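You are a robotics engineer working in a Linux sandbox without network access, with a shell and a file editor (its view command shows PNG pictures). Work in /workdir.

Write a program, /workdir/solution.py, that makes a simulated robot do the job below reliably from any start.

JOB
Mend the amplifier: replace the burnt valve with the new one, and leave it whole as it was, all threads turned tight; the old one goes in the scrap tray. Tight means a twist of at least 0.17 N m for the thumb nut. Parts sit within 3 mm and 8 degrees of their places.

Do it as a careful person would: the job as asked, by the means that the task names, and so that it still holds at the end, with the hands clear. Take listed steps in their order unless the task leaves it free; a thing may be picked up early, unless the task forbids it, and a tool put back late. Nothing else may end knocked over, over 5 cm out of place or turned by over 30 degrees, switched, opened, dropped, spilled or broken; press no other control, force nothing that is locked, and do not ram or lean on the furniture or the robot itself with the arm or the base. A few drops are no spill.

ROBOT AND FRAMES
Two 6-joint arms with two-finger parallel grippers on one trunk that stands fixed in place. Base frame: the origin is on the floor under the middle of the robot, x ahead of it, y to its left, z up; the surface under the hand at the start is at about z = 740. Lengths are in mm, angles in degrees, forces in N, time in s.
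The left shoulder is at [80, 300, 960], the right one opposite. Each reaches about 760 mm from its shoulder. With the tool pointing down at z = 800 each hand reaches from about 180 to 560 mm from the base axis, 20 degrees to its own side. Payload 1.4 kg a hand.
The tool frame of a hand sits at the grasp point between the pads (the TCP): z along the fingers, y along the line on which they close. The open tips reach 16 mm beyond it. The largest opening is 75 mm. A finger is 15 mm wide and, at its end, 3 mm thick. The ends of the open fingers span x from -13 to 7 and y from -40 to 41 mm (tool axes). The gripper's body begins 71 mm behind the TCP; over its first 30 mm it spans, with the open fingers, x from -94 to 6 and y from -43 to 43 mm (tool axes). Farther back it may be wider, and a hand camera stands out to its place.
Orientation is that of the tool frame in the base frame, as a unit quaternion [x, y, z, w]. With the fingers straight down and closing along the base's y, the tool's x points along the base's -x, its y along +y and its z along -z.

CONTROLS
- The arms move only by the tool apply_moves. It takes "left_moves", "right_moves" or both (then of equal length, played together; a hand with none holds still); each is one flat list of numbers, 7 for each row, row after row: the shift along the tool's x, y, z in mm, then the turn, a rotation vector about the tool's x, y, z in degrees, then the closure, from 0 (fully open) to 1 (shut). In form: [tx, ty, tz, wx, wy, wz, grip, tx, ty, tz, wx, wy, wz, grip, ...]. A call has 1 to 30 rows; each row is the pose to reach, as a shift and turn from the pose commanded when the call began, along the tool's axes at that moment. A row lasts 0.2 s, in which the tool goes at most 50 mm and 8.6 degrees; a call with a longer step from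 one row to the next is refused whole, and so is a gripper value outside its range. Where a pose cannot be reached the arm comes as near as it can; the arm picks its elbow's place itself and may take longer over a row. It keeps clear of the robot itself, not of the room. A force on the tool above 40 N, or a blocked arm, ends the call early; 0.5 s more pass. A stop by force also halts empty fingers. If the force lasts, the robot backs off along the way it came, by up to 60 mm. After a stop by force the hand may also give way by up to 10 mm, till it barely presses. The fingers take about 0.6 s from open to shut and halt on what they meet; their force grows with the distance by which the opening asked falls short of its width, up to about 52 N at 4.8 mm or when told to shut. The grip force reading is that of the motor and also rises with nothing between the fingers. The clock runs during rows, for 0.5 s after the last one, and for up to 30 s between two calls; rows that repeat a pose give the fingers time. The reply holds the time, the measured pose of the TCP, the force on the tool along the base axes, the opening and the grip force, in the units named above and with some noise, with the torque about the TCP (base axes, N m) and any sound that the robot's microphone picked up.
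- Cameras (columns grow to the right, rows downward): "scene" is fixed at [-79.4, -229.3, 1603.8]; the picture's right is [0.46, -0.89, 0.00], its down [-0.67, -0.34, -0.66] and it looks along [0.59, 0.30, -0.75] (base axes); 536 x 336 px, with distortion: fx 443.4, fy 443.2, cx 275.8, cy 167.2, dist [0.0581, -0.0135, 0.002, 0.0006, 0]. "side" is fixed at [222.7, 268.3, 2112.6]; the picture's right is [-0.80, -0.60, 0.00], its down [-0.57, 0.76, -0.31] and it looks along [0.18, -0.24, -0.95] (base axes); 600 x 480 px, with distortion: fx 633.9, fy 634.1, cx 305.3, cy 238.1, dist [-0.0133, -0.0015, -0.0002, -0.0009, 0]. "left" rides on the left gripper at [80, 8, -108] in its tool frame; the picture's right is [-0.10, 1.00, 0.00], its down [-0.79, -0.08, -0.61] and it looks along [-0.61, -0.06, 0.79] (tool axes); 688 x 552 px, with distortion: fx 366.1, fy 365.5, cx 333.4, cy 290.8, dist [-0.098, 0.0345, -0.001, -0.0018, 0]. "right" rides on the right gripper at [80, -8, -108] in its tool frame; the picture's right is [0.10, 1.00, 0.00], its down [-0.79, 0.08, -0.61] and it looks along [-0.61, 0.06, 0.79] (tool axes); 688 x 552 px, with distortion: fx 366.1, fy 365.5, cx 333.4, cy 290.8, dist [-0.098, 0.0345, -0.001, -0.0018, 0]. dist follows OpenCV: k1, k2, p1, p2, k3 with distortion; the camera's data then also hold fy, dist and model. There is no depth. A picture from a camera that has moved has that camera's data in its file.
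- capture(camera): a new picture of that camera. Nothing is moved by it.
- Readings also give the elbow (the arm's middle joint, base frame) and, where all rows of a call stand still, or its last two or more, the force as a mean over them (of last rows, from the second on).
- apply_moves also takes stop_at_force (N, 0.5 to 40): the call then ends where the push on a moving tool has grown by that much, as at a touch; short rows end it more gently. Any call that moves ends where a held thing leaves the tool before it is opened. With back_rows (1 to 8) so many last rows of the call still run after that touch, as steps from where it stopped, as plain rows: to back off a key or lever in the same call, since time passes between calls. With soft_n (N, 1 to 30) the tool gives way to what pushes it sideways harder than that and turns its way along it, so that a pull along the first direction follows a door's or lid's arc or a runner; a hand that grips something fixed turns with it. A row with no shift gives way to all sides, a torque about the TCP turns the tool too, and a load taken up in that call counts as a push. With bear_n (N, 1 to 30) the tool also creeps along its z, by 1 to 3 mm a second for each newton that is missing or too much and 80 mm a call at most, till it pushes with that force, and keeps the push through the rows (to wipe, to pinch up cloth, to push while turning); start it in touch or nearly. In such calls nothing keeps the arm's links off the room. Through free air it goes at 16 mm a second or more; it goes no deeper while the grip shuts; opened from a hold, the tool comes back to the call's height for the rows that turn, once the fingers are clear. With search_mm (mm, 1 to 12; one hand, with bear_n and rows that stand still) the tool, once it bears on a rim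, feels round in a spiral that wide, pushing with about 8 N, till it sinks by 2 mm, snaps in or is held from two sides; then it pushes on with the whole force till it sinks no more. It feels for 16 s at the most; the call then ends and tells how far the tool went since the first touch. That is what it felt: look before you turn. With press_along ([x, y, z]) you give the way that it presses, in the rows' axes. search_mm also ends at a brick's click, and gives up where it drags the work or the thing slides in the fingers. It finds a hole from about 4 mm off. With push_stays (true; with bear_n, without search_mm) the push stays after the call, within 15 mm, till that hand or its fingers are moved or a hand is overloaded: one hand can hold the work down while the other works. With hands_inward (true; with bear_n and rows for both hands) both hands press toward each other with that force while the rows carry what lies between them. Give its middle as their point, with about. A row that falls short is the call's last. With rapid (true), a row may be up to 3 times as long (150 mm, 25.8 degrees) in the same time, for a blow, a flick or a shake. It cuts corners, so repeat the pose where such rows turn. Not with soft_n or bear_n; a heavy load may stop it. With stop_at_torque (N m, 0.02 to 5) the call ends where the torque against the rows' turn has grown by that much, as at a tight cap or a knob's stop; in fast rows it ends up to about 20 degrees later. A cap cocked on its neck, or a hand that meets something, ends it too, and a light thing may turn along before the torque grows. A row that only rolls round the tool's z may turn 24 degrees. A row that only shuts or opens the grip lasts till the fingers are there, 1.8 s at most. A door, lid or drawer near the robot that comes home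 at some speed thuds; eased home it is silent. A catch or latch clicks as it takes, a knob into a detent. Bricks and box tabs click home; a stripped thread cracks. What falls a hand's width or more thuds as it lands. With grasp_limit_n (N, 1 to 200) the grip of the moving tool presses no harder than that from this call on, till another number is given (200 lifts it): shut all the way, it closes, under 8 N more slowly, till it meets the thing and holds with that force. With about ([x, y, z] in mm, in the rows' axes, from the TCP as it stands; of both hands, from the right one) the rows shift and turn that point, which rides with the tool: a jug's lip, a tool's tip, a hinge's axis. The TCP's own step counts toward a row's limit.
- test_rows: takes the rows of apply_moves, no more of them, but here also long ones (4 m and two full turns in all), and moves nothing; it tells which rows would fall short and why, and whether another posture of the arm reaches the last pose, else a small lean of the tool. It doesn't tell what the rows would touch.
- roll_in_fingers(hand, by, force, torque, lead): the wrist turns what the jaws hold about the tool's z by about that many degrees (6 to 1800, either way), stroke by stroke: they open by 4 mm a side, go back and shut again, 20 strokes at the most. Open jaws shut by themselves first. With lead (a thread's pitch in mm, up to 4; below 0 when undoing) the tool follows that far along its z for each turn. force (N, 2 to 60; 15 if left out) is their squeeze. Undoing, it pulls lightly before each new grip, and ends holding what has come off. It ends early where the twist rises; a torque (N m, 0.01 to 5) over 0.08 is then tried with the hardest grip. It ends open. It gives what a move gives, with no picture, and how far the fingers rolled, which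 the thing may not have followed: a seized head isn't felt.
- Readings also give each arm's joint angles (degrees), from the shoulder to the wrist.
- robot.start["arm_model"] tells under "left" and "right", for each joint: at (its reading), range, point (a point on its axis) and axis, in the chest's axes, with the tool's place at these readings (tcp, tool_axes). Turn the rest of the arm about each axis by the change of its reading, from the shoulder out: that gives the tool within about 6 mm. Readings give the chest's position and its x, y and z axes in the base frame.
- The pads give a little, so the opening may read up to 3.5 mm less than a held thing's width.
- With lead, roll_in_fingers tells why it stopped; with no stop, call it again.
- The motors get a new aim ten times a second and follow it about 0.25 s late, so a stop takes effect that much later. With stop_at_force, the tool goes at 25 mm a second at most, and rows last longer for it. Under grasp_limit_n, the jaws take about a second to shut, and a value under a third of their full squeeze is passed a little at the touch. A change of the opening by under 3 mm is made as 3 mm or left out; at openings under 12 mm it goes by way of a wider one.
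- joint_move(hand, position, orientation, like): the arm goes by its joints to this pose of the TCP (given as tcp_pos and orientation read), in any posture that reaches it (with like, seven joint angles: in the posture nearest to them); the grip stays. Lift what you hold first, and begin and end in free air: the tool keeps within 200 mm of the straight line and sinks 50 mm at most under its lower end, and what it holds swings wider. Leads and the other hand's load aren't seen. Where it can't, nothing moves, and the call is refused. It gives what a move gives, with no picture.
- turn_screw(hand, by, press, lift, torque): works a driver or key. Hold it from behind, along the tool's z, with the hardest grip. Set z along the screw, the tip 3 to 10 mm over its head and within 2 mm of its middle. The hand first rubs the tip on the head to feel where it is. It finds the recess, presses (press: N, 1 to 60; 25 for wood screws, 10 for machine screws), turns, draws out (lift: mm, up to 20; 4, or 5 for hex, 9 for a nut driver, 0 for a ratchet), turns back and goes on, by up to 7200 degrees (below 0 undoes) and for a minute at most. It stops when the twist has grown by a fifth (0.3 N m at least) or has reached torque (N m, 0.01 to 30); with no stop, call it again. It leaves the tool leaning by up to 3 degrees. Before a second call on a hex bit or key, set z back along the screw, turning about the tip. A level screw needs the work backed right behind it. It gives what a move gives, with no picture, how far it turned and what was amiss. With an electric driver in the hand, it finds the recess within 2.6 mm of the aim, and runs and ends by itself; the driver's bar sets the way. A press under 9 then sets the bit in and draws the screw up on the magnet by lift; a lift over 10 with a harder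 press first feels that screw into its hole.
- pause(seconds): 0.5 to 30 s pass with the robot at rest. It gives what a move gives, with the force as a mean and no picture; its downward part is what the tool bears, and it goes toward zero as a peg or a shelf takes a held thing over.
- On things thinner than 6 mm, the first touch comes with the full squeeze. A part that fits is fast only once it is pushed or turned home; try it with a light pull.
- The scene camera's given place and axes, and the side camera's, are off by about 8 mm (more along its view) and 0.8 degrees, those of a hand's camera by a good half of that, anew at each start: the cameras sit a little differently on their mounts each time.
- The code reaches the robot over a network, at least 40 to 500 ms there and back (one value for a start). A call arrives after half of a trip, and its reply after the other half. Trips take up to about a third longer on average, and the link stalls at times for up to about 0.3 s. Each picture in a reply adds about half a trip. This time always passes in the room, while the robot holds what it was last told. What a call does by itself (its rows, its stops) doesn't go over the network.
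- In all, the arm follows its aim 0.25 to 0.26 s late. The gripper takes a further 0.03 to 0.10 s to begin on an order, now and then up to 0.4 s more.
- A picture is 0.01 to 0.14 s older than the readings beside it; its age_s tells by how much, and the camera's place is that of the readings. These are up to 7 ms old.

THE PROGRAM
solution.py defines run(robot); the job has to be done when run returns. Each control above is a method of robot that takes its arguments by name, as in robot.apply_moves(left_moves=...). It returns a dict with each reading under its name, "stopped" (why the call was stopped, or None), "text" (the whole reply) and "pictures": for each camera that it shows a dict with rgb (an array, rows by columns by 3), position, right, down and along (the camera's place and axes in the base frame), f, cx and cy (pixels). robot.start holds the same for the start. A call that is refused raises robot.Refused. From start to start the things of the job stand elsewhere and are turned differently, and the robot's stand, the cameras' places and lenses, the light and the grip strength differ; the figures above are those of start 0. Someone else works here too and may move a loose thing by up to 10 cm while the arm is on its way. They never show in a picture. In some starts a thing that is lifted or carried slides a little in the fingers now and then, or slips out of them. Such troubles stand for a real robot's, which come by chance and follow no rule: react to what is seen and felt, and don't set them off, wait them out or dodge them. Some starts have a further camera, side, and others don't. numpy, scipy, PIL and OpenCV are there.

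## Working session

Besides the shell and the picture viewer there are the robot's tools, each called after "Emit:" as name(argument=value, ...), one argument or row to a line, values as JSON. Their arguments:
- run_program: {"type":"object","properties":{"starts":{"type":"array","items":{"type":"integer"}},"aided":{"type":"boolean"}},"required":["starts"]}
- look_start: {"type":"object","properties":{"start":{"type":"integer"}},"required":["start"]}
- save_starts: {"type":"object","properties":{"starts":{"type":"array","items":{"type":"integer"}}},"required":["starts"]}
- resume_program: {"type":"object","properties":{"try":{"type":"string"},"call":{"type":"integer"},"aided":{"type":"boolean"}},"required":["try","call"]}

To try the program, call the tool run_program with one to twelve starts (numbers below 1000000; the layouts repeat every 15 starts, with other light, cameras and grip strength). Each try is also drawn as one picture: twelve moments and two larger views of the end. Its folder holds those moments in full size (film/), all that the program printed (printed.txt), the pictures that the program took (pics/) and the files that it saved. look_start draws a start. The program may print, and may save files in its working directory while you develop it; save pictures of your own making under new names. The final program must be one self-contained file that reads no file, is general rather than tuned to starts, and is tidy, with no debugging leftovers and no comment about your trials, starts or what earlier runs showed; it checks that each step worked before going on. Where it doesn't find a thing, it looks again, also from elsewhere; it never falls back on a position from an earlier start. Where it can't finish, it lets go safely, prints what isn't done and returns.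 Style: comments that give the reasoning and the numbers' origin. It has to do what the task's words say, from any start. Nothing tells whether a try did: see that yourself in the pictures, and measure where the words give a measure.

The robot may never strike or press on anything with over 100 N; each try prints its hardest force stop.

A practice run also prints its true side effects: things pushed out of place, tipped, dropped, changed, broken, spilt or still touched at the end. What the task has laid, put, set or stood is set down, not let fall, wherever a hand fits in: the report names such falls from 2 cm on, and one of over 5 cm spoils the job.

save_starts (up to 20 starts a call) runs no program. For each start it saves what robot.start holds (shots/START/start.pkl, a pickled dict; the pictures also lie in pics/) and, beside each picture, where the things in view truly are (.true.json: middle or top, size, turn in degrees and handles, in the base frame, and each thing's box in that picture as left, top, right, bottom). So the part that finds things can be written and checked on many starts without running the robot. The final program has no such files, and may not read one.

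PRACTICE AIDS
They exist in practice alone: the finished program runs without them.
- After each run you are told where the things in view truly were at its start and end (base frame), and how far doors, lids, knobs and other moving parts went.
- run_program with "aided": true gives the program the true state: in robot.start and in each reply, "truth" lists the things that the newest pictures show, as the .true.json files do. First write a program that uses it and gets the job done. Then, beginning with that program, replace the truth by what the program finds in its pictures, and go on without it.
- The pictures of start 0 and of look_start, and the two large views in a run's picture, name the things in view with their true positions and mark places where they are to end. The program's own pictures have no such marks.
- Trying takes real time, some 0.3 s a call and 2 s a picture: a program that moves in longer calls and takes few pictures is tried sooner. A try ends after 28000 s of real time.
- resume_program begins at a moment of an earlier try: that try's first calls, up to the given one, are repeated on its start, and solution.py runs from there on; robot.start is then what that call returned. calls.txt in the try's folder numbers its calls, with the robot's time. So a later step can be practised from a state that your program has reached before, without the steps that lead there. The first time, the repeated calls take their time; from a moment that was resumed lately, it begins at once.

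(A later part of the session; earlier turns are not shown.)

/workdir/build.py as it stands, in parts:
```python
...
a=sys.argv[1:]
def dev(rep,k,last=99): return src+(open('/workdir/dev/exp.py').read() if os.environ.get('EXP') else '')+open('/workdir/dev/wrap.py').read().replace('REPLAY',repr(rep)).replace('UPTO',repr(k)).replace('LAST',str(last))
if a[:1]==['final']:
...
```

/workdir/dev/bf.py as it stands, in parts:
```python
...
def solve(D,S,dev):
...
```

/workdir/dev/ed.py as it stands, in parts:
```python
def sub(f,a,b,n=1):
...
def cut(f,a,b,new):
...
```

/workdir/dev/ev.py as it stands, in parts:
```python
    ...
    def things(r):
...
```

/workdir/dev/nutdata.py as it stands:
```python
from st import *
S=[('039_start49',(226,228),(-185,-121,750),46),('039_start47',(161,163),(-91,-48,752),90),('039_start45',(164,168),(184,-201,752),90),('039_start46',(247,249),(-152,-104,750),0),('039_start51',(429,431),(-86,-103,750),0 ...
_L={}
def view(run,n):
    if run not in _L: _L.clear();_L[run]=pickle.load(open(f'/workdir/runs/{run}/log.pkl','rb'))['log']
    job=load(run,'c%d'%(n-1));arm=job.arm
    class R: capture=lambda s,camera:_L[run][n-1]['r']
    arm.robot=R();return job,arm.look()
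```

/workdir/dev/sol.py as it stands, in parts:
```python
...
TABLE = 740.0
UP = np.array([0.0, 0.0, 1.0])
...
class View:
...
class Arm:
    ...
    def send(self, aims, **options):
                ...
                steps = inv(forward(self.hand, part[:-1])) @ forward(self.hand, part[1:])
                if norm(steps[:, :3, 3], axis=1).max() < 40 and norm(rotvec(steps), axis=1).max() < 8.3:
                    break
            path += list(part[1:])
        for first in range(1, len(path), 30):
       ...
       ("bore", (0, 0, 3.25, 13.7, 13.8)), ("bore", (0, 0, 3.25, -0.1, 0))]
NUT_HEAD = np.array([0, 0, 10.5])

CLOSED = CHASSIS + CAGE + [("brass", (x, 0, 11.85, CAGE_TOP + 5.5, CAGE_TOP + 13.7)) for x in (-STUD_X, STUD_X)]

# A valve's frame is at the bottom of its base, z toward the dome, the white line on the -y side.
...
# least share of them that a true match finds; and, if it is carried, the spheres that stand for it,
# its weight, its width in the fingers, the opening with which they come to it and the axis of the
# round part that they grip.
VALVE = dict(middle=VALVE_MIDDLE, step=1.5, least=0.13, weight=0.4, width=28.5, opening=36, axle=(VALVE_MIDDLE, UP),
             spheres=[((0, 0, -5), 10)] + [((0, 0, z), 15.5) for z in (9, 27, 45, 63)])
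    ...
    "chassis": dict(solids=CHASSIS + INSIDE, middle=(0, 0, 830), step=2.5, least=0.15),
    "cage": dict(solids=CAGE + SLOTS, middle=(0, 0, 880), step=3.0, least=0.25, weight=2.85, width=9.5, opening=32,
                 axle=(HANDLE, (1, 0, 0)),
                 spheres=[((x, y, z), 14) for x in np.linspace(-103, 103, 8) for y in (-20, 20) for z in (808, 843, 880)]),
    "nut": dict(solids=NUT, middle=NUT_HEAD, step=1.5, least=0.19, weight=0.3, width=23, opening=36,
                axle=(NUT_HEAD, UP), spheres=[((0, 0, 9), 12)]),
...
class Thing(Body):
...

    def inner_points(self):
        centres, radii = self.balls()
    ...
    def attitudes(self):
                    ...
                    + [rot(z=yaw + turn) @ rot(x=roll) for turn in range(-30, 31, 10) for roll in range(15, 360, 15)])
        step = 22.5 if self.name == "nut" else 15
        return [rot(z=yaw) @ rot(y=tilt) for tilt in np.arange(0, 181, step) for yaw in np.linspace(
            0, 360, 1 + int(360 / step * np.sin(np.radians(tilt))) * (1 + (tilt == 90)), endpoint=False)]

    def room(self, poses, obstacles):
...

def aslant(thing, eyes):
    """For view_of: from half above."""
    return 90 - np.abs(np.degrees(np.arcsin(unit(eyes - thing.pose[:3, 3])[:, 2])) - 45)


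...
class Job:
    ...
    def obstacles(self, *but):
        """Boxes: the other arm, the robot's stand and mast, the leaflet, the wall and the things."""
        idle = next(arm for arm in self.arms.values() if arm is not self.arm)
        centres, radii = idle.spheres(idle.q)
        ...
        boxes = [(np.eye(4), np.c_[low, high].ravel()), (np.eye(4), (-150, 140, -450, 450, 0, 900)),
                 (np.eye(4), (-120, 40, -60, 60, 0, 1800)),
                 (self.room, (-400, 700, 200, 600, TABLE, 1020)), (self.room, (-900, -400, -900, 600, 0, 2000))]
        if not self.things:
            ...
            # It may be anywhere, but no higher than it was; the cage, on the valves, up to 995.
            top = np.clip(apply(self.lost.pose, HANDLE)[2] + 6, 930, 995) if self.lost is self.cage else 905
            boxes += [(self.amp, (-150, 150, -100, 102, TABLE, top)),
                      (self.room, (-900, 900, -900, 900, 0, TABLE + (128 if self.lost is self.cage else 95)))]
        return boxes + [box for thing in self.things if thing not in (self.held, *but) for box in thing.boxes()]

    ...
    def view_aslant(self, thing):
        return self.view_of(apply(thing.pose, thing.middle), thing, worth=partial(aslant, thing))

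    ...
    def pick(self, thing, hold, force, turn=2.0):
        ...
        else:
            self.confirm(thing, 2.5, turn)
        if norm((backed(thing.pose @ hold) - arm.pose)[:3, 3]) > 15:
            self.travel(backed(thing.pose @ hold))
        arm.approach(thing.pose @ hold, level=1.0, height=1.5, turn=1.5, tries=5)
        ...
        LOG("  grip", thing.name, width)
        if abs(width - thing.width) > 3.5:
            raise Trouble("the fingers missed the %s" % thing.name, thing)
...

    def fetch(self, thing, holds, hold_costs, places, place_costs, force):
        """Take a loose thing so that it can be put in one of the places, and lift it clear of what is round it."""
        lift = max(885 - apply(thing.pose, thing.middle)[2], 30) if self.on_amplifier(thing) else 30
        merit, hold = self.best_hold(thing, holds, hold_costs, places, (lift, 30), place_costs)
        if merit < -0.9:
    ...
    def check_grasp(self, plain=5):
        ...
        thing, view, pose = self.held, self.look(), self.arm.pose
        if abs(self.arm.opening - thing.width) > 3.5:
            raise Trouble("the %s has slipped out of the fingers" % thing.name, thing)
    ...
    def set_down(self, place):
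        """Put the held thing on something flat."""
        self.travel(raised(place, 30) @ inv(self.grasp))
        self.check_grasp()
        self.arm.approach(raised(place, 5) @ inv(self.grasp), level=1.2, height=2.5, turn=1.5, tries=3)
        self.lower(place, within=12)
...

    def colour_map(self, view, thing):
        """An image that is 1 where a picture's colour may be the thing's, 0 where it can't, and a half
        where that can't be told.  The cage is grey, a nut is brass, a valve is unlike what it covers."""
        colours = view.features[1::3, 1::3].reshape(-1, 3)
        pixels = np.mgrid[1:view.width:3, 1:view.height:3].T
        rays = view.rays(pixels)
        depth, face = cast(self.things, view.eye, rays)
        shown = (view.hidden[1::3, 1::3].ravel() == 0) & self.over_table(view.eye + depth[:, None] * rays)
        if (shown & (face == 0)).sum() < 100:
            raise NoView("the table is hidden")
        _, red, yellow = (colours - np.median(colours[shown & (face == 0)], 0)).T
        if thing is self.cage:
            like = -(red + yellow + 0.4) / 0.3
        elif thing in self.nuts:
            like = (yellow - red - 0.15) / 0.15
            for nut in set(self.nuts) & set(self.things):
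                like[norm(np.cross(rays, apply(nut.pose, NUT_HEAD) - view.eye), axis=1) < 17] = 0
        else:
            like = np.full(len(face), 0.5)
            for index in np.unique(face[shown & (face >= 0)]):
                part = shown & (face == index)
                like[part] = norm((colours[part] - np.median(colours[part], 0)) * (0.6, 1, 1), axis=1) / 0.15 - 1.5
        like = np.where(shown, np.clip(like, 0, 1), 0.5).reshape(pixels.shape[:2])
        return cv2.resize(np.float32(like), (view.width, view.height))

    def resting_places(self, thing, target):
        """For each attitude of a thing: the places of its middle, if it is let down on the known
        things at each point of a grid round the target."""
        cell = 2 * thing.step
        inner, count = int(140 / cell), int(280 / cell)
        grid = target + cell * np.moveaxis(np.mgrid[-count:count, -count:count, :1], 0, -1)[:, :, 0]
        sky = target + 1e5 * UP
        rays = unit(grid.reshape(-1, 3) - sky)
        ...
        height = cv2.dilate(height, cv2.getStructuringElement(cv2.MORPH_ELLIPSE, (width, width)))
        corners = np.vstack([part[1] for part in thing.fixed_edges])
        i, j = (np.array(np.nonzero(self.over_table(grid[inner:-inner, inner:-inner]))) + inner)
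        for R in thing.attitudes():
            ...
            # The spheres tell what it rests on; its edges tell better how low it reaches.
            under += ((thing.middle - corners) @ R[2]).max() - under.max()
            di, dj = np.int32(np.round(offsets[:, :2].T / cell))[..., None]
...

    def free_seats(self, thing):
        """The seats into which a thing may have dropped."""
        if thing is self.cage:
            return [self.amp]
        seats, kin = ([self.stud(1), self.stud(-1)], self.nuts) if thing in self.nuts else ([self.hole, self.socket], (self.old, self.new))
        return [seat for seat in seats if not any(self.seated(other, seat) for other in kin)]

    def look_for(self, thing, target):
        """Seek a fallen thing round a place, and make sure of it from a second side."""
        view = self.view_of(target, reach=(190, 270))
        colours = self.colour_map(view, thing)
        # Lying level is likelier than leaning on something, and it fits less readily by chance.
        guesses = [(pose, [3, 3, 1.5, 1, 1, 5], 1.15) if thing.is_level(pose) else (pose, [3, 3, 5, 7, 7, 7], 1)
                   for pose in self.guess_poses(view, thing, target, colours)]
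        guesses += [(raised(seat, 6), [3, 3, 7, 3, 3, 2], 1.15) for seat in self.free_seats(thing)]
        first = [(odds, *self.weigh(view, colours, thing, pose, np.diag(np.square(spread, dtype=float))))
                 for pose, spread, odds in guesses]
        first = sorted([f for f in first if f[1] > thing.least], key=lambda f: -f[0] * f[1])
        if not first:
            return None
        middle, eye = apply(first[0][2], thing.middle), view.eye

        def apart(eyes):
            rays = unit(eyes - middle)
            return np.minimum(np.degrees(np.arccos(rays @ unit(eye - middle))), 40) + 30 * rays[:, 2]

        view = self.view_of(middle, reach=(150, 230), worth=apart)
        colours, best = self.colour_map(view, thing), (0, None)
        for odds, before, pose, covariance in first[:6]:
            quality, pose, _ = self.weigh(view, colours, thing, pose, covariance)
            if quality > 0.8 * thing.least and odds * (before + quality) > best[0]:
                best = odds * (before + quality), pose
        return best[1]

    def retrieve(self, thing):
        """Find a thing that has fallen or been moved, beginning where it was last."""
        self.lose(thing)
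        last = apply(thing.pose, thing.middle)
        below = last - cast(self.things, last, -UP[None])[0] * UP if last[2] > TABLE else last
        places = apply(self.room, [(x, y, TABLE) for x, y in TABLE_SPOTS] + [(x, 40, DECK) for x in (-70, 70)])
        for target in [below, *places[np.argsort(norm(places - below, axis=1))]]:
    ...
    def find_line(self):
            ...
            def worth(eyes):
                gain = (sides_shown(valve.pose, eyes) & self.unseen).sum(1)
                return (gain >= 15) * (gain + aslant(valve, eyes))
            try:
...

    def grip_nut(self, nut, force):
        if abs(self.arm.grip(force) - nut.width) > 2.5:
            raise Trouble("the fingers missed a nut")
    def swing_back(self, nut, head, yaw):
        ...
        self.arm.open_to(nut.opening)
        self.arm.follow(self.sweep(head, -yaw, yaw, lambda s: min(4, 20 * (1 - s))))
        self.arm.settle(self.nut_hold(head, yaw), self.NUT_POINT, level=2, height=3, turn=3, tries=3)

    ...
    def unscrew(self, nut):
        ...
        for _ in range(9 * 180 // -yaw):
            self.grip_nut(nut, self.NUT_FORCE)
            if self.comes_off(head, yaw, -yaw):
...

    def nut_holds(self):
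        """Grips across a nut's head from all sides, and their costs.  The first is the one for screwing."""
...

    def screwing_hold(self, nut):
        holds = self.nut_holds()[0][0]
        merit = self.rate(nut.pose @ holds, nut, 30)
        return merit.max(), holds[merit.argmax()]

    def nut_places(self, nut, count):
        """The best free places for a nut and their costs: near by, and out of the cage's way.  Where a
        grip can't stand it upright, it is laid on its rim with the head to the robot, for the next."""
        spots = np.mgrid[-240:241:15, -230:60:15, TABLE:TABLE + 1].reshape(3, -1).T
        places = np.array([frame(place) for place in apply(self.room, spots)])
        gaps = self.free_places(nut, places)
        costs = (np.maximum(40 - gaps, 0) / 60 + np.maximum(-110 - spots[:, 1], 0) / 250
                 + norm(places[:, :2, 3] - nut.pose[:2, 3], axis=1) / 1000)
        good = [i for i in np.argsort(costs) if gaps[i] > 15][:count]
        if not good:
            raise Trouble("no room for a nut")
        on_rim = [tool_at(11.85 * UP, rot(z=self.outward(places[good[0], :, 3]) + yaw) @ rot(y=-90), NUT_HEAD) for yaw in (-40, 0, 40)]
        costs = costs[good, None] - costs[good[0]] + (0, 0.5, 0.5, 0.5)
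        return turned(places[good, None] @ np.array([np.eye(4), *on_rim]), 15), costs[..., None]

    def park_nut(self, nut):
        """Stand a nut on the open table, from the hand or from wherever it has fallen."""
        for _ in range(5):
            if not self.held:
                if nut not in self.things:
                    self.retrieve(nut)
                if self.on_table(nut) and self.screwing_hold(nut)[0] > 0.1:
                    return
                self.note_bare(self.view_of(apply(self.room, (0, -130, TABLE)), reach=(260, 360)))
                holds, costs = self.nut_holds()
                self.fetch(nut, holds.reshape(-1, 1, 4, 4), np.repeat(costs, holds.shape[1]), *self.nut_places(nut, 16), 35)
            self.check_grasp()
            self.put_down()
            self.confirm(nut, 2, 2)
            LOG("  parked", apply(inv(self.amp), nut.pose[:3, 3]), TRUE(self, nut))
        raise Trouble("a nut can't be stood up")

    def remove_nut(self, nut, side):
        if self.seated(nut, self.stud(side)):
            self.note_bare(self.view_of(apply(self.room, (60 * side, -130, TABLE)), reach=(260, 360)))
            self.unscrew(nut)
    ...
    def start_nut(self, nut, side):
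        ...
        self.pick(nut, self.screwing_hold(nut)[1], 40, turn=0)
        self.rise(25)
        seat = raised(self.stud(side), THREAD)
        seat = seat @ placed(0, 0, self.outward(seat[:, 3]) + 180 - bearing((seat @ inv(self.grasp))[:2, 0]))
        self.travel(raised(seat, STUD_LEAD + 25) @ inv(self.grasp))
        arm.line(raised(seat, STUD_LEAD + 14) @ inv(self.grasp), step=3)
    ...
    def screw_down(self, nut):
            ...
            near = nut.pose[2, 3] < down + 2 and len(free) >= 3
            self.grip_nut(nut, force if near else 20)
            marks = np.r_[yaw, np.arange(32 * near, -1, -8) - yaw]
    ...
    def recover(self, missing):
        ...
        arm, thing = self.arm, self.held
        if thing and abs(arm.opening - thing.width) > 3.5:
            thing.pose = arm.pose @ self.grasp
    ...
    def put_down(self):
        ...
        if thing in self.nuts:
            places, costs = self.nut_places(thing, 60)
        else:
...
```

View /workdir/v/a.png

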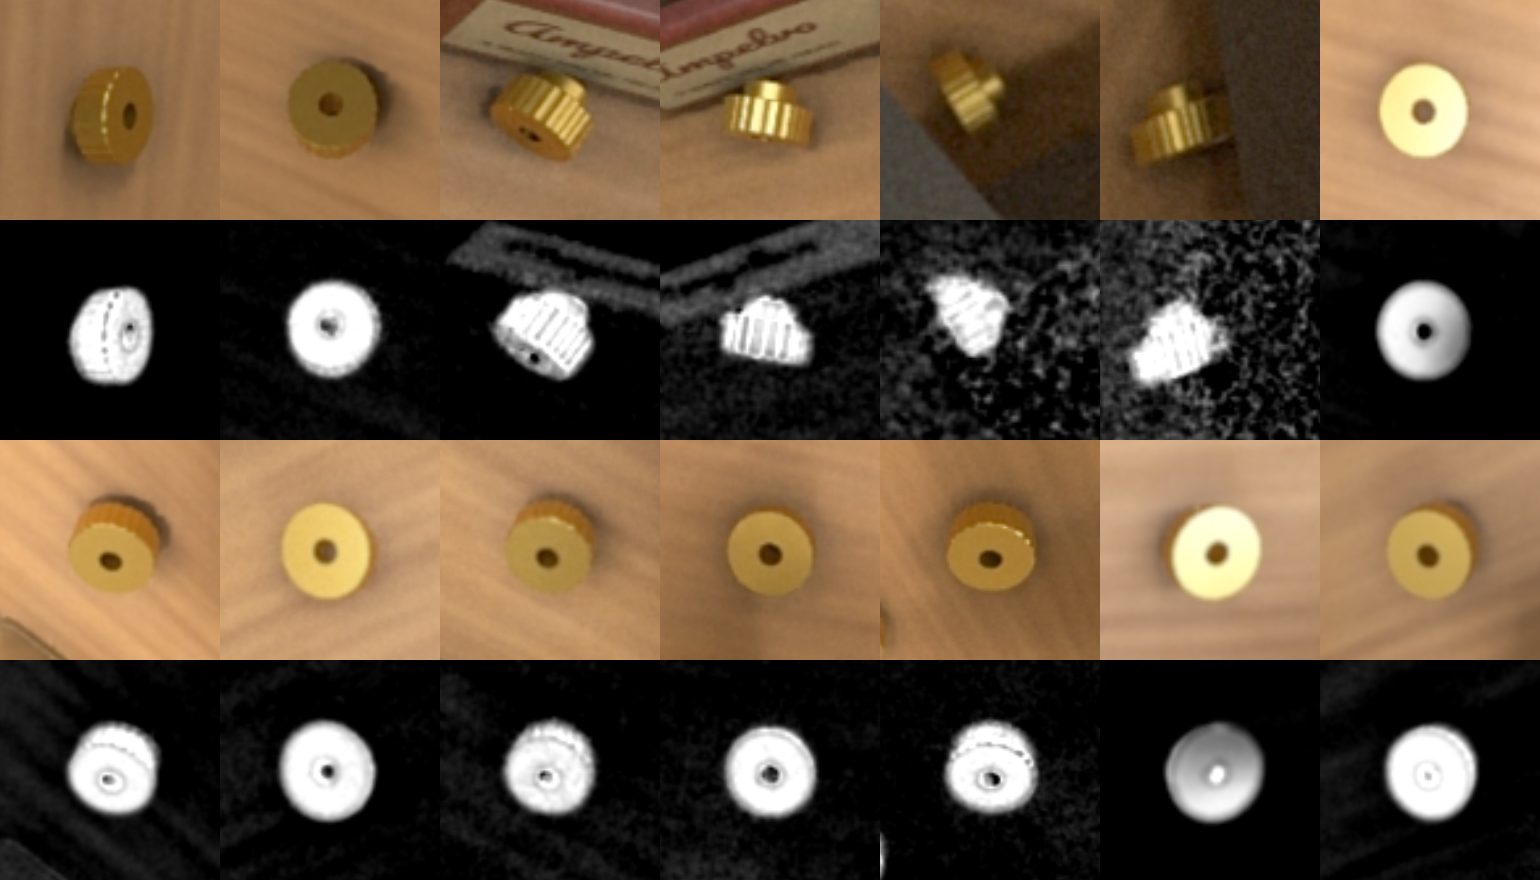

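```bash
cd /workdir; cp -r src src_ctx9; cat dev/ed.py; cat > dev/e1.py <<'E'
import sys;sys.path.insert(0,'/workdir/dev')
from ed import *
# --- gentler rows
sub('30_arm','''                if norm(steps[:, :3, 3], axis=1).max() < 40 and norm(rotvec(steps), axis=1).max() < 8.3:
                    break
''','''                # A load is carried at half speed.  As the elbow nears straight (-76 degrees), its brisk
                # moves read as ever larger forces, so they are kept small.
                if (norm(steps[:, :3, 3], axis=1).max() < (20 if self.load else 40)
                        and norm(rotvec(steps), axis=1).max() < 8.3
                        and abs(part[1, 2] - part[0, 2]) < (max(part[:, 2].min() + 76, 17) / 27) ** 2):
                    break
''')
sub('60_nuts','''        self.arm.follow(self.sweep(head, -yaw, yaw, lambda s: min(4, 20 * (1 - s))))
''','''        now = (apply(self.arm.pose, self.NUT_POINT) - head)[2]
        self.arm.follow(self.sweep(head, -yaw, yaw, lambda share: np.interp(share, (0, 0.8, 1), (max(now, 4), 4, 0))))
''')
sub('50_job','''        """Boxes: the other arm, the robot's stand and mast, the leaflet, the wall and the things."""
''','''        """Boxes: the other arm, the robot's stand, mast and shoulder, the leaflet, the wall and the things."""
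''')
sub('50_job','''                 (np.eye(4), (-120, 40, -60, 60, 0, 1800)),
''','''                 (np.eye(4), (-120, 40, -60, 60, 0, 1800)), (frame(shoulder(self.arm.hand)), (-60, 55, -55, 55, -60, 75)),
''')
# --- widths
sub('40_parts','weight=0.4, width=28.5,','weight=0.4, widths=(25, 32),')
sub('40_parts','weight=2.85, width=9.5,','weight=2.85, widths=(6, 13),')
sub('40_parts','weight=0.3, width=23,','weight=0.3, widths=(10, 28),')
sub('40_parts','its width in the fingers','its least and greatest width in the fingers')
sub('40_parts','''    def inner_points(self):''','''    def fills(self, opening):
        return self.widths[0] < opening < self.widths[1]

    def rest_height(self, R):
        """Of its middle over what it lies on, in one or many attitudes."""
        return (R[..., 2, :] @ (self.middle - np.vstack([part[1] for part in self.fixed_edges])).T).max(-1)

    def inner_points(self):''')
sub('40_parts','''        step = 22.5 if self.name == "nut" else 15
        return [rot(z=yaw) @ rot(y=tilt) for tilt in np.arange(0, 181, step) for yaw in np.linspace(
            0, 360, 1 + int(360 / step * np.sin(np.radians(tilt))) * (1 + (tilt == 90)), endpoint=False)]
''','''        return [rot(z=yaw) @ rot(y=tilt) for tilt in range(0, 181, 15) for yaw in np.linspace(
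            0, 360, 1 + int(24 * np.sin(np.radians(tilt))) * (1 + (tilt == 90)), endpoint=False)]
''')
sub('50_job','if abs(width - thing.width) > 3.5:','if not thing.fills(width):')
sub('50_job','if abs(self.arm.opening - thing.width) > 3.5:','if not thing.fills(self.arm.opening):')
sub('80_steps','if thing and abs(arm.opening - thing.width) > 3.5:','if thing and not thing.fills(arm.opening):')
sub('60_nuts','if abs(self.arm.grip(force) - nut.width) > 2.5:','if abs(self.arm.grip(force) - NUT_WIDTH) > 2.5:')
sub('60_nuts','def grip_nut(self, nut, force)','def grip_nut(self, force)')
sub('60_nuts','self.grip_nut(nut, self.NUT_FORCE)','self.grip_nut(self.NUT_FORCE)')
sub('60_nuts','self.grip_nut(nut, force if','self.grip_nut(force if')
sub('40_parts','NUT_HEAD = np.array([0, 0, 10.5])\n','''NUT_HEAD = np.array([0, 0, 10.5])
NUT_WIDTH = 23.0                 # as the opening reads on its head
NUT_RESTS = (0, 45, 90, 180)     # its tilts at rest: on the hub, on hub and rim, on the rim, on the head
''')
# --- finder
sub('52_fallen','''        colours = view.features[1::3, 1::3].reshape(-1, 3)
''','''        colours = view.features[1::3, 1::3].reshape(-1, 3)
''')
E
python3 dev/e1.py
```

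```text
def sub(f,a,b,n=1):
    f='/workdir/'+(f if '/' in f else 'src/'+f);s=open(f).read();assert s.count(a)==n,(f,a,s.count(a));open(f,'w').write(s.replace(a,b))
def cut(f,a,b,new):
    f='/workdir/'+(f if '/' in f else 'src/'+f);s=open(f).read();assert s.count(a)==1,(f,a,s.count(a));i=s.index(a);j=s.index(b,i+1) if b else len(s);open(f,'w').write(s[:i]+new+s[j:])Traceback (most recent call last):
  File "/workdir/dev/e1.py", line 4, in <module>
    sub('30_arm','''                if norm(steps[:, :3, 3], axis=1).max() < 40 and norm(rotvec(steps), axis=1).max() < 8.3:
    ~~~^^^^^^^^^^^^^^^^^^^^^^^^^^^^^^^^^^^^^^^^^^^^^^^^^^^^^^^^^^^^^^^^^^^^^^^^^^^^^^^^^^^^^^^^^^^^^^^^^^^^^^^^^^^^^^^^^^^^^
                        break
                        ^^^^^
    ...<5 lines>...
                        break
                        ^^^^^
    ''')
    ^^^^
  File "/workdir/dev/ed.py", line 2, in sub
    f='/workdir/'+(f if '/' in f else 'src/'+f);s=open(f).read();assert s.count(a)==n,(f,a,s.count(a));open(f,'w').write(s.replace(a,b))
                                                  ~~~~^^^
FileNotFoundError: [Errno 2] No such file or directory: '/workdir/src/30_arm'
```

```bash
cd /workdir; sed -i "s/'src\/'+f)/'src\/'+f.removesuffix('.py')+'.py')/" dev/ed.py; python3 dev/e1.py; cat > dev/e2.py <<'E'
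import sys;sys.path.insert(0,'/workdir/dev')
from ed import *
cut('52_fallen','    def colour_map(','    def resting_places(','''    def colour_map(self, view, thing):
        """An image that is 1 where a picture's colour may be the thing's, 0 where it can't, and a half
        where that can't be told.  The cage is grey, a nut is brass, a valve is unlike what it covers."""
        pixels = np.mgrid[1:view.width:3, 1:view.height:3].T
        rays = view.rays(pixels)
        depth, face = cast(self.things, view.eye, rays)
        shown = self.over_table(view.eye + depth[:, None] * rays)
        for nut in set(self.nuts) & set(self.things) if thing in self.nuts else ():
            shown &= norm(np.cross(rays, apply(nut.pose, NUT_HEAD) - view.eye), axis=1) > 17
        face, shown = (cv2.resize(np.int16(part).reshape(pixels.shape[:2]), (view.width, view.height),
                                  interpolation=cv2.INTER_NEAREST) for part in (face, shown))
        shown = (shown > 0) & (view.hidden == 0)
        if (shown & (face == 0)).sum() < 900:
            raise NoView("the table is hidden")
        _, red, yellow = np.moveaxis(view.features - np.median(view.features[shown & (face == 0)], 0), -1, 0)
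        if thing is self.cage:
            like = -(red + yellow + 0.4) / 0.3
        elif thing in self.nuts:
            like = (yellow - red - 0.2) / 0.2    # brass is at 0.6, the cream panel at 0.2
        else:
            like = np.full(face.shape, 0.5)
            for index in np.unique(face[shown & (face >= 0)]):
                part = shown & (face == index)
                colours = view.features[part]
                like[part] = norm((colours - np.median(colours, 0)) * (0.6, 1, 1), axis=1) / 0.15 - 1.5
        return cv2.GaussianBlur(np.float32(np.where(shown, np.clip(like, 0, 1), 0.5)), (0, 0), 0.8)

    def below(self, place):
        """The point under a place on the table or on a known thing."""
        return place - cast(self.things, place, -UP[None])[0] * UP if place[2] > TABLE else place

''')
sub('52_fallen','''        corners = np.vstack([part[1] for part in thing.fixed_edges])
''','')
sub('52_fallen','under += ((thing.middle - corners) @ R[2]).max() - under.max()','under += thing.rest_height(R) - under.max()')
cut('52_fallen','    def free_seats(','    def retrieve(','''    def free_seats(self, thing):
        """The seats into which a thing may have dropped."""
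        if thing is self.cage:
            return [self.amp]
        return [seat for seat in (self.hole, self.socket) if not (self.seated(self.old, seat) or self.seated(self.new, seat))]

    def view_anew(self, place, views):
        """A close picture of a place from a side that the given ones don't show."""
        def apart(eyes):
            rays = unit(eyes - place)
            angles = np.degrees(np.arccos(np.clip(rays @ unit([view.eye for view in views] - place).T, -1, 1)))
            return np.minimum(angles.min(1), 45) + 30 * rays[:, 2]

        return self.view_of(place, reach=(150, 220), worth=apart)

    def look_for(self, thing, view, target):
        """Seek a fallen thing round a place in a picture, and make sure of it from a second side."""
        colours = self.colour_map(view, thing)
        # Lying level is likelier than leaning on something, and it fits less readily by chance.
        guesses = [(pose, [3, 3, 1.5, 1, 1, 5], 1.15) if thing.is_level(pose) else (pose, [3, 3, 5, 7, 7, 7], 1)
                   for pose in self.guess_poses(view, thing, target, colours)]
        guesses += [(raised(seat, 6), [3, 3, 7, 3, 3, 2], 1.15) for seat in self.free_seats(thing)]
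        first = [(odds, *self.weigh(view, colours, thing, pose, np.diag(np.square(spread, dtype=float))))
                 for pose, spread, odds in guesses]
        first = sorted([f for f in first if f[1] > thing.least], key=lambda f: -f[0] * f[1])
        if not first:
            return None
        view = self.view_anew(apply(first[0][2], thing.middle), [view])
        colours, best = self.colour_map(view, thing), (0, None)
        for odds, before, pose, covariance in first[:6]:
            quality, pose, _ = self.weigh(view, colours, thing, pose, covariance)
            if quality > 0.8 * thing.least and odds * (before + quality) > best[0]:
                best = odds * (before + quality), pose
        return best[1]

    def brass_spots(self, view, nut):
        """The places of brass patches in a picture that may be a nut, which covers 280 to 520 mm2."""
        mask = cv2.morphologyEx(np.uint8(self.colour_map(view, nut) > 0.6), cv2.MORPH_OPEN, np.ones((3, 3), np.uint8))
        _, _, stats, centres = cv2.connectedComponentsWithStats(mask)
        rays = view.rays(np.nan_to_num(centres))
        depths = cast(self.things, view.eye, rays)[0] - 10
        areas = stats[:, 4] * (depths / view.K[0, 0]) ** 2 * (rays @ view.pose[:3, 2]) ** 3
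        LOG("  brass", [(apply(inv(self.amp), view.eye + d * r).round().tolist(), round(a)) for d, r, a in zip(depths, rays, areas) if 60 < a < 3000])
        return (view.eye + depths[:, None] * rays)[(120 < areas) & (areas < 800)]

    def nut_shapes(self, view, nut, place):
        """For each attitude of a nut within 12 mm of a place: the area in which its silhouette and its
        dark bore agree with a picture, the share of agreement, and a point in line with its middle."""
        cell, sight = 0.6, unit(place - view.eye)
        across = unit(np.cross(sight, view.pose[:3, 1]))
        grid = place + cell * np.mgrid[-50:51, -50:51].T @ np.array([across, np.cross(sight, across)])
        pixels = view.project(grid)
        brass = 2 * view.sample(self.colour_map(view, nut), pixels, 0.5) - 1
        brass[cast(self.things, view.eye, unit(grid - view.eye).reshape(-1, 3))[0].reshape(brass.shape)
              < norm(place - view.eye) - 15] = 0
        light = np.uint8(view.sample(view.smooth, pixels)[..., :2].mean(2))
        dark = np.clip((1 - light / (cv2.medianBlur(light, 23) + 1.0)) / 0.15 - 1, -1, 1)
        picture, body = np.float32(np.dstack([brass, dark])), Body(NUT)
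        rays = unit(grid[20:-20, 20:-20] - view.eye).reshape(-1, 3)
        shapes = []
        for R in nut.attitudes():
            body.pose, face = tool_at(place, R, NUT_HEAD), np.full(len(rays), -1)
            body.intercept(view.eye, rays, np.full(len(rays), np.inf), face)
            bore = face // 2 == FACE_INDEX["bore"] // 2
            model = np.float32(np.c_[(face >= 0) & ~bore, bore]).reshape(61, 61, 2)
            _, score, _, (u, v) = cv2.minMaxLoc(cv2.matchTemplate(picture, model, cv2.TM_CCORR))
            found = np.maximum(brass[v:v + 61, u:u + 61], 0).ravel()
            shapes.append((score * cell ** 2, found[face >= 0].sum() / np.maximum(found, face >= 0).sum(), grid[v + 30, u + 30]))
        return [np.array(part) for part in zip(*shapes)]

    def examine_nut(self, nut, place):
        """The pose of a nut near a place, from three sides, or None if what lies there isn't one."""
        views = [self.view_of(place, reach=(150, 220), worth=partial(aslant, place))]
        for _ in range(2):
            views.append(self.view_anew(place, views))
        scores, shares, points = (np.array(part) for part in zip(*(self.nut_shapes(view, nut, place) for view in views)))
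        # Its middle is where the lines of sight meet.
        rays = unit(points - [[view.eye] for view in views])
        square = np.eye(3) - rays[..., None] * rays[..., None, :]
        middles = np.linalg.solve(square.sum(0) + 1e-3 * np.eye(3), (square @ points[..., None]).sum(0) + 1e-3 * place[:, None])[..., 0]
        misses = norm(square @ (points - middles)[..., None], axis=(2, 3)).mean(0)
        turns = np.array(nut.attitudes())
        rests = self.below(np.median(middles, 0))[2] + nut.rest_height(turns)
        # Unless it leans on something, it lies in one of its four ways, and at that way's height.
        leaning = ~np.isin(np.degrees(np.arccos(turns[:, 2, 2])).round(), NUT_RESTS)
        total = scores.mean(0) - 4 * misses ** 2 - np.minimum(3 * (middles[:, 2] - rests) ** 2 + 15 * leaning, 30)
        best = total.argmax()
        LOG("  examine", apply(inv(self.amp), middles[best]), shares[:, best], scores[:, best].round(), round(misses[best], 1), round(middles[best, 2] - rests[best], 1), round(between(turns[best, :, 2], UP)), round(bearing(turns[best, :, 2])), {t: int(total[np.degrees(np.arccos(turns[:, 2, 2])).round() == t].max()) for t in range(0, 181, 15)})
        if np.median(shares[:, best]) < 0.6 or misses[best] > 4:
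            return None
        if abs(middles[best, 2] - rests[best]) < 3:
            middles[best, 2] = rests[best]
        return tool_at(middles[best], turns[best], NUT_HEAD)

''')
cut('52_fallen','    def retrieve(',None,'''    def sightings(self, thing):
        """Poses in which a lost thing is seen, beginning where it was last."""
        last = self.below(apply(thing.pose, thing.middle))
        places = apply(self.room, [(x, y, TABLE) for x, y in TABLE_SPOTS] + [(x, 40, DECK) for x in (-70, 70)])
        tried = []
        for target in np.array([last, *places[np.argsort(norm(places - last, axis=1))]]) + 15 * UP:
            with suppress(NoView):
                view = self.view_of(target, reach=(190, 270))
                if thing not in self.nuts:
                    yield self.look_for(thing, view, target)
                    continue
                for spot in sorted(self.brass_spots(view, thing), key=lambda spot: norm(spot - last)):
                    if all(norm(spot - other) > 10 for other in tried):
                        tried.append(spot)
                        yield self.examine_nut(thing, spot)

    def retrieve(self, thing):
        """Find a thing that has fallen or been moved."""
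        self.lose(thing)
        pose = next((pose for pose in self.sightings(thing) if pose is not None), None)
        if pose is None:
            raise Trouble("the %s is nowhere to be seen" % thing.name)
        # The cage looks the same either way round, and is to stay as it was.
        flipped = thing is self.cage and pose[:3, 0] @ thing.pose[:3, 0] < 0
        thing.pose, self.lost = pose @ placed(0, 0, 180 * flipped), None
        self.things.append(thing)
        LOG("  retrieved", thing.name, apply(inv(self.amp), apply(pose, thing.middle)), TRUE(self, thing))
''')
sub('50_job','''def aslant(thing, eyes):
    """For view_of: from half above."""
    return 90 - np.abs(np.degrees(np.arcsin(unit(eyes - thing.pose[:3, 3])[:, 2])) - 45)
''','''def aslant(place, eyes):
    """For view_of: from half above."""
    return 90 - np.abs(np.degrees(np.arcsin(unit(eyes - place)[:, 2])) - 45)
''')
sub('50_job','worth=partial(aslant, thing))','worth=partial(aslant, thing.pose[:3, 3]))')
sub('55_valves','aslant(valve, eyes)','aslant(valve.pose[:3, 3], eyes)')
sub('50_job','''            top = np.clip(apply(self.lost.pose, HANDLE)[2] + 6, 930, 995) if self.lost is self.cage else 905
            boxes += [(self.amp, (-150, 150, -100, 102, TABLE, top)),
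                      (self.room, (-900, 900, -900, 900, 0, TABLE + (128 if self.lost is self.cage else 95)))]
''','''            top = np.clip(apply(self.lost.pose, HANDLE)[2] + 6, 930, 995) if self.lost is self.cage else 915
            boxes += [(self.amp, (-150, 150, -40 if self.lost in self.nuts else -100, 102, TABLE, top)),
                      (self.room, (-900, 900, -900, 900, 0, TABLE + self.lost.tallest))]
''')
sub('40_parts','weight=0.4, widths','tallest=95, weight=0.4, widths')
sub('40_parts','weight=2.85, widths','tallest=128, weight=2.85, widths')
sub('40_parts','weight=0.3, widths','tallest=25, weight=0.3, widths')
sub('40_parts','''its weight, its least''','''its greatest height, its weight, its least''')
E
python3 dev/e2.py; python3 build.py; cd dev; cat > t.py <<'E'
from nutdata import *
import time
for run,ns,p,t in S:
    vs=[view(run,n) for n in ns]; job=vs[0][0]; nut=job.lost; print('==',run,p,t)
    sp=job.brass_spots(vs[0][1],nut); job.brass_spots(vs[1][1],nut)
    P=apply(job.amp,p)
    if not len(sp): continue
    sp=min(sp,key=lambda s:norm(s-P))
    it=iter([vs[0][1],vs[1][1],vs[1][1]]); job.view_of=lambda *a,**k: next(it)
    t0=time.time();job.examine_nut(nut,sp);print(time.time()-t0)
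E
python3 t.py
```

```text
== 039_start49 (-185, -121, 750) 46
  brass [([-186.0, -122.0, 750.0], 337)]
  brass [([-185.0, -121.0, 749.0], 414), ([-233.0, 56.0, 750.0], 1835)]
  examine [-185.56 -122.65  751.59] [0.84 0.84 0.84] [342. 407. 407.] 0.4 -0.4 45 -169 {0: 334, 15: 339, 30: 353, 45: 384, 60: 361, 75: 322, 90: 318, 105: 285, 120: 298, 135: 336, 150: 351, 165: 321, 180: 281}
3.221667528152466
== 039_start47 (-91, -48, 752) 90
  brass [([-91.0, -47.0, 749.0], 268)]
  brass [([-94.0, -47.0, 749.0], 286)]
  examine [-92.84 -51.2  753.13] [0.77 0.84 0.84] [269. 254. 254.] 0.0 1.3 90 118 {0: 67, 15: 79, 30: 112, 45: 165, 60: 178, 75: 193, 90: 253, 105: 237, 120: 216, 135: 165, 150: 131, 165: 99, 180: 34}
3.1244351863861084
== 039_start45 (184, -201, 752) 90
  brass [([233.0, 21.0, 748.0], 2850), ([178.0, -198.0, 748.0], 294)]
  brass [([177.0, -195.0, 750.0], 221)]
  examine [ 174.73 -197.8   752.73] [0.79 0.79 0.79] [241. 212. 212.] 0.7 0.9 90 96 {0: 7, 15: 19, 30: 55, 45: 93, 60: 121, 75: 160, 90: 217, 105: 191, 120: 158, 135: 134, 150: 80, 165: 20, 180: -4}
3.1978065967559814
== 039_start46 (-152, -104, 750) 0
  brass [([-155.0, -105.0, 750.0], 366)]
  brass [([-154.0, -103.0, 747.0], 394), ([-209.0, 109.0, 748.0], 1692), ([-268.0, 77.0, 748.0], 1523)]
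  examine [-152.99 -104.53  750.92] [0.75 0.85 0.85] [352. 381. 381.] 0.3 0.4 0 0 {0: 370, 15: 350, 30: 332, 45: 335, 60: 301, 75: 282, 90: 270, 105: 276, 120: 280, 135: 288, 150: 309, 165: 321, 180: 307}
3.1800665855407715
== 039_start51 (-86, -103, 750) 0
  brass [([-218.0, 5.0, 760.0], 497), ([-87.0, -103.0, 749.0], 409)]
  brass [([-86.0, -102.0, 748.0], 398), ([-210.0, 100.0, 748.0], 2578)]
  examine [ -86.1  -103.15  750.59] [0.87 0.83 0.83] [423. 383. 383.] 0.4 0.7 0 0 {0: 394, 15: 376, 30: 365, 45: 368, 60: 333, 75: 315, 90: 327, 105: 310, 120: 312, 135: 323, 150: 343, 165: 342, 180: 327}
3.213024377822876
== 038_start14 (-162, -166, 750) 0
  brass [([-162.0, -167.0, 749.0], 428)]
  brass [([-164.0, -165.0, 747.0], 422)]
  examine [-162.07 -166.47  750.  ] [0.85 0.87 0.87] [426. 404. 404.] 0.1 -0.2 0 0 {0: 411, 15: 390, 30: 370, 45: 367, 60: 327, 75: 307, 90: 301, 105: 298, 120: 309, 135: 334, 150: 358, 165: 347, 180: 336}
3.0078468322753906
== 038_start22 (28, -134, 750) 0
  brass [([-232.0, -49.0, 773.0], 1220), ([29.0, -137.0, 749.0], 328)]
  brass [([-228.0, -41.0, 770.0], 2109), ([27.0, -135.0, 749.0], 412)]
  examine [  28.24 -134.66  751.63] [0.62 0.86 0.86] [269. 402. 402.] 0.2 1.6 0 0 {0: 349, 15: 345, 30: 338, 45: 347, 60: 327, 75: 306, 90: 302, 105: 290, 120: 306, 135: 304, 150: 305, 165: 312, 180: 296}
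3.1827504634857178
```

```bash
cd /workdir; cat > dev/e3.py <<'E'
import sys;sys.path.insert(0,'/workdir/dev')
from ed import *
sub('52_fallen','''        for nut in set(self.nuts) & set(self.things) if thing in self.nuts else ():
            shown &= norm(np.cross(rays, apply(nut.pose, NUT_HEAD) - view.eye), axis=1) > 17
''','''        if thing in self.nuts:    # the other nut and the tray have the same colour
            covers = [Body([(None, (0, 0, 15, -2, 16))], nut.pose) for nut in self.nuts if nut in self.things]
            shown &= cast(covers + [Body([(None, (-46, 46, -68, 68, TABLE, TRAY_RIM + 2))], self.tray.pose)], view.eye, rays)[1] == 0
''')
cut('60_nuts','    def nut_holds(','    def remove_nut(','''    def screwing_hold(self, nut):
        holds = turned(np.eye(4), 10) @ tool_at(NUT_HEAD, attitude(0, self.NUT_PITCH), self.NUT_POINT)
        merit = self.rate(nut.pose @ holds, nut, 30)
        return merit.max(), holds[merit.argmax()]

    def pick_fallen_nut(self, nut):
        """Take it so that it can be put down as nearly upright as may be.  Near the table the hand can
        only pitch from -30 to 48 degrees, so from its head a nut gets onto its hub by way of its rim.
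        Where no grip across the head fits, any grip will do to bring it into the open."""
        holds, costs = [], []
        points = (self.NUT_POINT, 0), ((3, 0, 13), 0.1), ((-2, 0, 13), 0.1)    # the tips' middle and corners
        for pitch, (point, cost), height in itertools.product(range(-180, 180, 6), points, (10.5, 7.5)):
            holds += list(turned(np.eye(4), 15) @ tool_at(height * UP, attitude(0, pitch), point))
            costs += [max(-30 - pitch, pitch - 48, 0) / 60 + abs(pitch - 10) / 400 + cost + (10.5 - height) / 60] * 24
        middle = apply(nut.pose, NUT_HEAD)
        for yaw, pitch, lean in itertools.product(range(0, 360, 15), range(-30, 51, 10), range(-30, 31, 15)):
            holds.append(inv(nut.pose) @ tool_at(middle, attitude(yaw, pitch, lean), (0, 0, 12)))
            costs.append(3.5)
        merit = self.rate(nut.pose @ np.array(holds), nut, self.lift_of(nut))
        best = np.where(merit > -0.9, merit / 3 - costs, -9).argmax()
        LOG("  nut hold", merit[best], costs[best], (nut.pose @ holds[best])[:3, 2], holds[best][:3, 2], (merit > -0.9).sum())
        if merit[best] <= -0.9:
            raise Trouble("no grip on a nut")
        self.pick(nut, holds[best], 35)
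        self.rise(self.lift_of(nut))

    def nut_places(self, nut):
        """Free places for the held nut, near by and out of the cage's way, in the attitudes that the
        hand can give it there; and their costs.  It rights itself from a tilt of some 25 degrees."""
        spots = np.mgrid[-240:241:15, -230:60:15, TABLE:TABLE + 1].reshape(3, -1).T
        places = apply(self.room, spots)
        gaps = self.free_places(nut, np.array([frame(place) for place in places]))
        costs = (np.maximum(40 - gaps, 0) / 60 + np.maximum(-110 - spots[:, 1], 0) / 250
                 + norm(places[:, :2] - nut.pose[:2, 3], axis=1) / 1000)
        good = [i for i in np.argsort(costs) if gaps[i] > 15]
        if not good:
            raise Trouble("no room for a nut")
        good = good[:10] + good[10:130:6]
        out = self.outward(places[good[0]])
        turns = np.array([attitude(out + yaw, pitch) for yaw in range(-90, 91, 18) for pitch in range(-36, 53, 4)]) @ self.grasp[:3, :3]
        tilts = np.degrees(np.arccos(np.clip(turns[:, 2, 2], -1, 1)))
        # The finger tips may reach lower than the nut; then it is let go from a few millimetres up.
        tips = [apply(inv(self.grasp), (x, 0, 16)) - NUT_HEAD for x in (-5, 6)]
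        heights = np.maximum(nut.rest_height(turns), 2.5 - (turns[:, 2] @ np.transpose(tips)).min(1))
        poses = np.array([tool_at(height * UP, R, NUT_HEAD) for height, R in zip(heights, turns)])[tilts < tilts.min() + 30]
        return (np.array([frame(places[i]) for i in good])[:, None] @ poses,
                costs[good, None] - costs[good[0]] + (tilts[tilts < tilts.min() + 30] - tilts.min()) / 25)

    def carry_nut(self, goal):
        """Straight up, level across and straight down, so that if it slips it lands flat and stays near."""
        ends = self.arm.pose, goal
        top = max(pose[2, 3] for pose in ends)
        for pose in ends:
            if top - pose[2, 3] > 50 and slack(self.arm.joints_for(corner := raised(pose, top - pose[2, 3]))) > 3:
                self.travel(corner)
        self.travel(goal)

    def park_nut(self, nut):
        """Stand a nut on the open table, from the hand or from wherever it has fallen."""
        for _ in range(7):
            if self.held:
                self.check_grasp()
                self.put_down()
                self.forget(nut)
            if nut not in self.things:
                self.retrieve(nut)
            if self.on_table(nut) and self.screwing_hold(nut)[0] > 0.1:
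                return
            self.note_bare(self.view_of(apply(self.room, (0, -130, TABLE)), reach=(260, 360)))
            self.pick_fallen_nut(nut)
        raise Trouble("a nut can't be stood up")

''')
sub('60_nuts','''        self.rise(25)
        seat = raised''','''        self.rise(25)
        self.check_width()
        seat = raised''')
sub('60_nuts','''        if abs(self.arm.grip(force) - NUT_WIDTH) > 2.5:
            raise Trouble("the fingers missed a nut")
''','''        self.arm.grip(force)
        self.check_width()

    def check_width(self):
        if abs(self.arm.opening - NUT_WIDTH) > 2.5:
            raise Trouble("the fingers are not on a nut's head")
''')
sub('60_nuts','self.travel(raised(seat, STUD_LEAD + 25) @ inv(self.grasp))','self.carry_nut(raised(seat, STUD_LEAD + 25) @ inv(self.grasp))')
sub('80_steps','self.nut_places(thing, 60)','self.nut_places(thing)')
sub('50_job','''        self.travel(raised(place, 30) @ inv(self.grasp))
        self.check_grasp()
        self.arm.approach(raised(place, 5)''','''        (self.carry_nut if self.held in self.nuts else self.travel)(raised(place, 30) @ inv(self.grasp))
        self.check_grasp()
        self.arm.approach(raised(place, 5)''')
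sub('50_job','''        """Take a loose thing so that it can be put in one of the places, and lift it clear of what is round it."""
        lift = max(885 - apply(thing.pose, thing.middle)[2], 30) if self.on_amplifier(thing) else 30
''','''        """Take a loose thing so that it can be put in one of the places, and lift it."""
        lift = self.lift_of(thing)
''')
sub('50_job','''    def fetch(self,''','''    def lift_of(self, thing):
        """How far it has to rise to be clear of what is round it."""
        return max(885 - apply(thing.pose, thing.middle)[2], 30) if self.on_amplifier(thing) else 30

    def fetch(self,''')
sub('50_job','''        else:
            self.confirm(thing, 2.5, turn)
''','''        elif thing not in self.nuts or thing.is_level(thing.pose):    # a fallen nut has just been measured
            self.confirm(thing, 2.5, turn)
''')
E
python3 dev/e3.py; python3 build.py; python3 dev/lint.py; cd dev; cat > t.py <<'E'
from nutdata import *
import time
job=load('039_start49','c227');nut=job.lost;job.lost=None;job.things.append(nut);arm=job.arm
class Stop(Exception):pass
def pick(thing,hold,force,turn=2):
    job.held,job.grasp=thing,inv(hold);raise Stop()
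job.pick=pick
for p,t,y in [((-185,-121),45,-169),((-185,-121),45,0),((-100,-150),90,0),((-100,-150),90,90),((-100,-150),90,180),((-100,-150),180,0),((-91,-48),90,118),((-91,-52),0,0),((-91,-52),180,0),((-91,-52),45,90),((-91,-52),45,0),((-91,-52),90,45),((-60,-52),90,0),((35,-52),0,0),((-143,20),0,0),((-143,20),90,90),((143,20),90,90),((143,20),0,0)]:
    R=rot(z=y)@rot(y=t);nut.pose=tool_at(apply(job.amp,(*p,TABLE+nut.rest_height(R))),R,NUT_HEAD);job.held=None
    print('==',p,t,y);t0=time.time()
    try: job.pick_fallen_nut(nut)
    except Stop:
        t1=time.time();pl,c=job.nut_places(nut);m,P=job.best_place(nut,job.grasp,pl,30,c)
        print('   put',round(m,2),apply(inv(job.amp),apply(P,NUT_HEAD)).round(),'tilt',round(between(P[:3,2],UP)),'%.1f %.1f'%(t1-t0,time.time()-t1))
    except Trouble as x: print(x)
E
python3 t.py
```

```text
unused globals set()
attr? __dict__ 935
attr? append 1601
unused attrs {'residuals'}
unused local not_wood {'light'}
long lines [912, 914, 918, 1001, 1003, 1207, 1684, 1844, 2255, 2363, 2532]
== (-185, -121) 45 -169
  nut hold 0.7018129851461329 0.04 [ 0.62  0.12 -0.78] [ 0.1  -0.   -0.99] 458
   put 0.78 [-210. -110.  751.] tilt 2 0.6 1.3
== (-185, -121) 45 0
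  nut hold 0.6603935868664056 0.325 [ 0.26  0.   -0.97] [ 0.87  0.   -0.5 ] 419
   put 0.29 [-210. -110.  752.] tilt 16 0.5 0.8
== (-100, -150) 90 0
  nut hold 0.6565625421232675 1.0150000000000001 [ 0.1   0.   -0.99] [0.99 0.   0.1 ] 380
   put 0.32 [-105. -110.  752.] tilt 52 0.4 0.8
== (-100, -150) 90 90
  nut hold 0.7714084649711315 0.31000000000000005 [-0.   -0.59 -0.81] [ 0.81  0.   -0.59] 610
   put 0.34 [ -90. -110.  751.] tilt 10 0.6 0.8
== (-100, -150) 90 180
  nut hold 0.619630169348494 0.675 [ 0.5   0.   -0.87] [ 0.87 -0.   -0.5 ] 384
   put 0.62 [-105. -110.  752.] tilt 28 0.4 0.5
== (-100, -150) 180 0
  nut hold 0.48317728803104554 2.1999999999999997 [ 0.   -0.5  -0.87] [-0.   -0.5   0.87] 525
   put 0.47 [-105. -110.  752.] tilt 106 0.6 0.8
== (-91, -48) 90 118
  nut hold -9.0 2.975 [-0.47  0.88  0.  ] [-0.  0.  1.] 0
no grip on a nut
== (-91, -52) 0 0
  nut hold -0.1756843804774919 0.195 [ 0.74  0.   -0.67] [ 0.74  0.   -0.67] 5
   put 0.45 [-90. -95. 751.] tilt 4 0.5 0.9
== (-91, -52) 180 0
  nut hold -0.718557476830542 2.2049999999999996 [ 0.74  0.   -0.67] [-0.74  0.    0.67] 1
   put 0.65 [ -90. -110.  752.] tilt 100 0.5 0.5
== (-91, -52) 45 90
  nut hold -0.29227349780631995 3.5 [ 0.77 -0.   -0.64] [ 0.45 -0.77 -0.45] 3
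   put 0.8 [-90. -95. 752.] tilt 46 0.4 1.7
== (-91, -52) 45 0
  nut hold -0.3845463411741803 1.0499999999999998 [ 0.71  0.   -0.71] [ 1.  0. -0.] 9
   put 0.18 [-90. -95. 752.] tilt 46 0.3 0.8
== (-91, -52) 90 45
  nut hold -0.31363509766806885 3.5 [ 0.77 -0.   -0.64] [ 0.64 -0.54  0.54] 1
   put 0.54 [-90. -95. 752.] tilt 94 0.3 1.2
== (-60, -52) 90 0
  nut hold 0.21521822615934116 1.9700000000000002 [ 0.74  0.   -0.67] [0.67 0.   0.74] 13
   put 0.57 [-60. -95. 752.] tilt 94 0.3 0.9
== (35, -52) 0 0
  nut hold -9.0 2.975 [-0.  0.  1.] [-0.  0.  1.] 0
no grip on a nut
== (-143, 20) 0 0
  nut hold -9.0 2.975 [-0.  0.  1.] [-0.  0.  1.] 0
no grip on a nut
== (-143, 20) 90 90
  nut hold -9.0 2.975 [0. 1. 0.] [-0.  0.  1.] 0
no grip on a nut
== (143, 20) 90 90
  nut hold -9.0 2.975 [0. 1. 0.] [-0.  0.  1.] 0
no grip on a nut
== (143, 20) 0 0
  nut hold -9.0 2.975 [-0.  0.  1.] [-0.  0.  1.] 0
no grip on a nut
```

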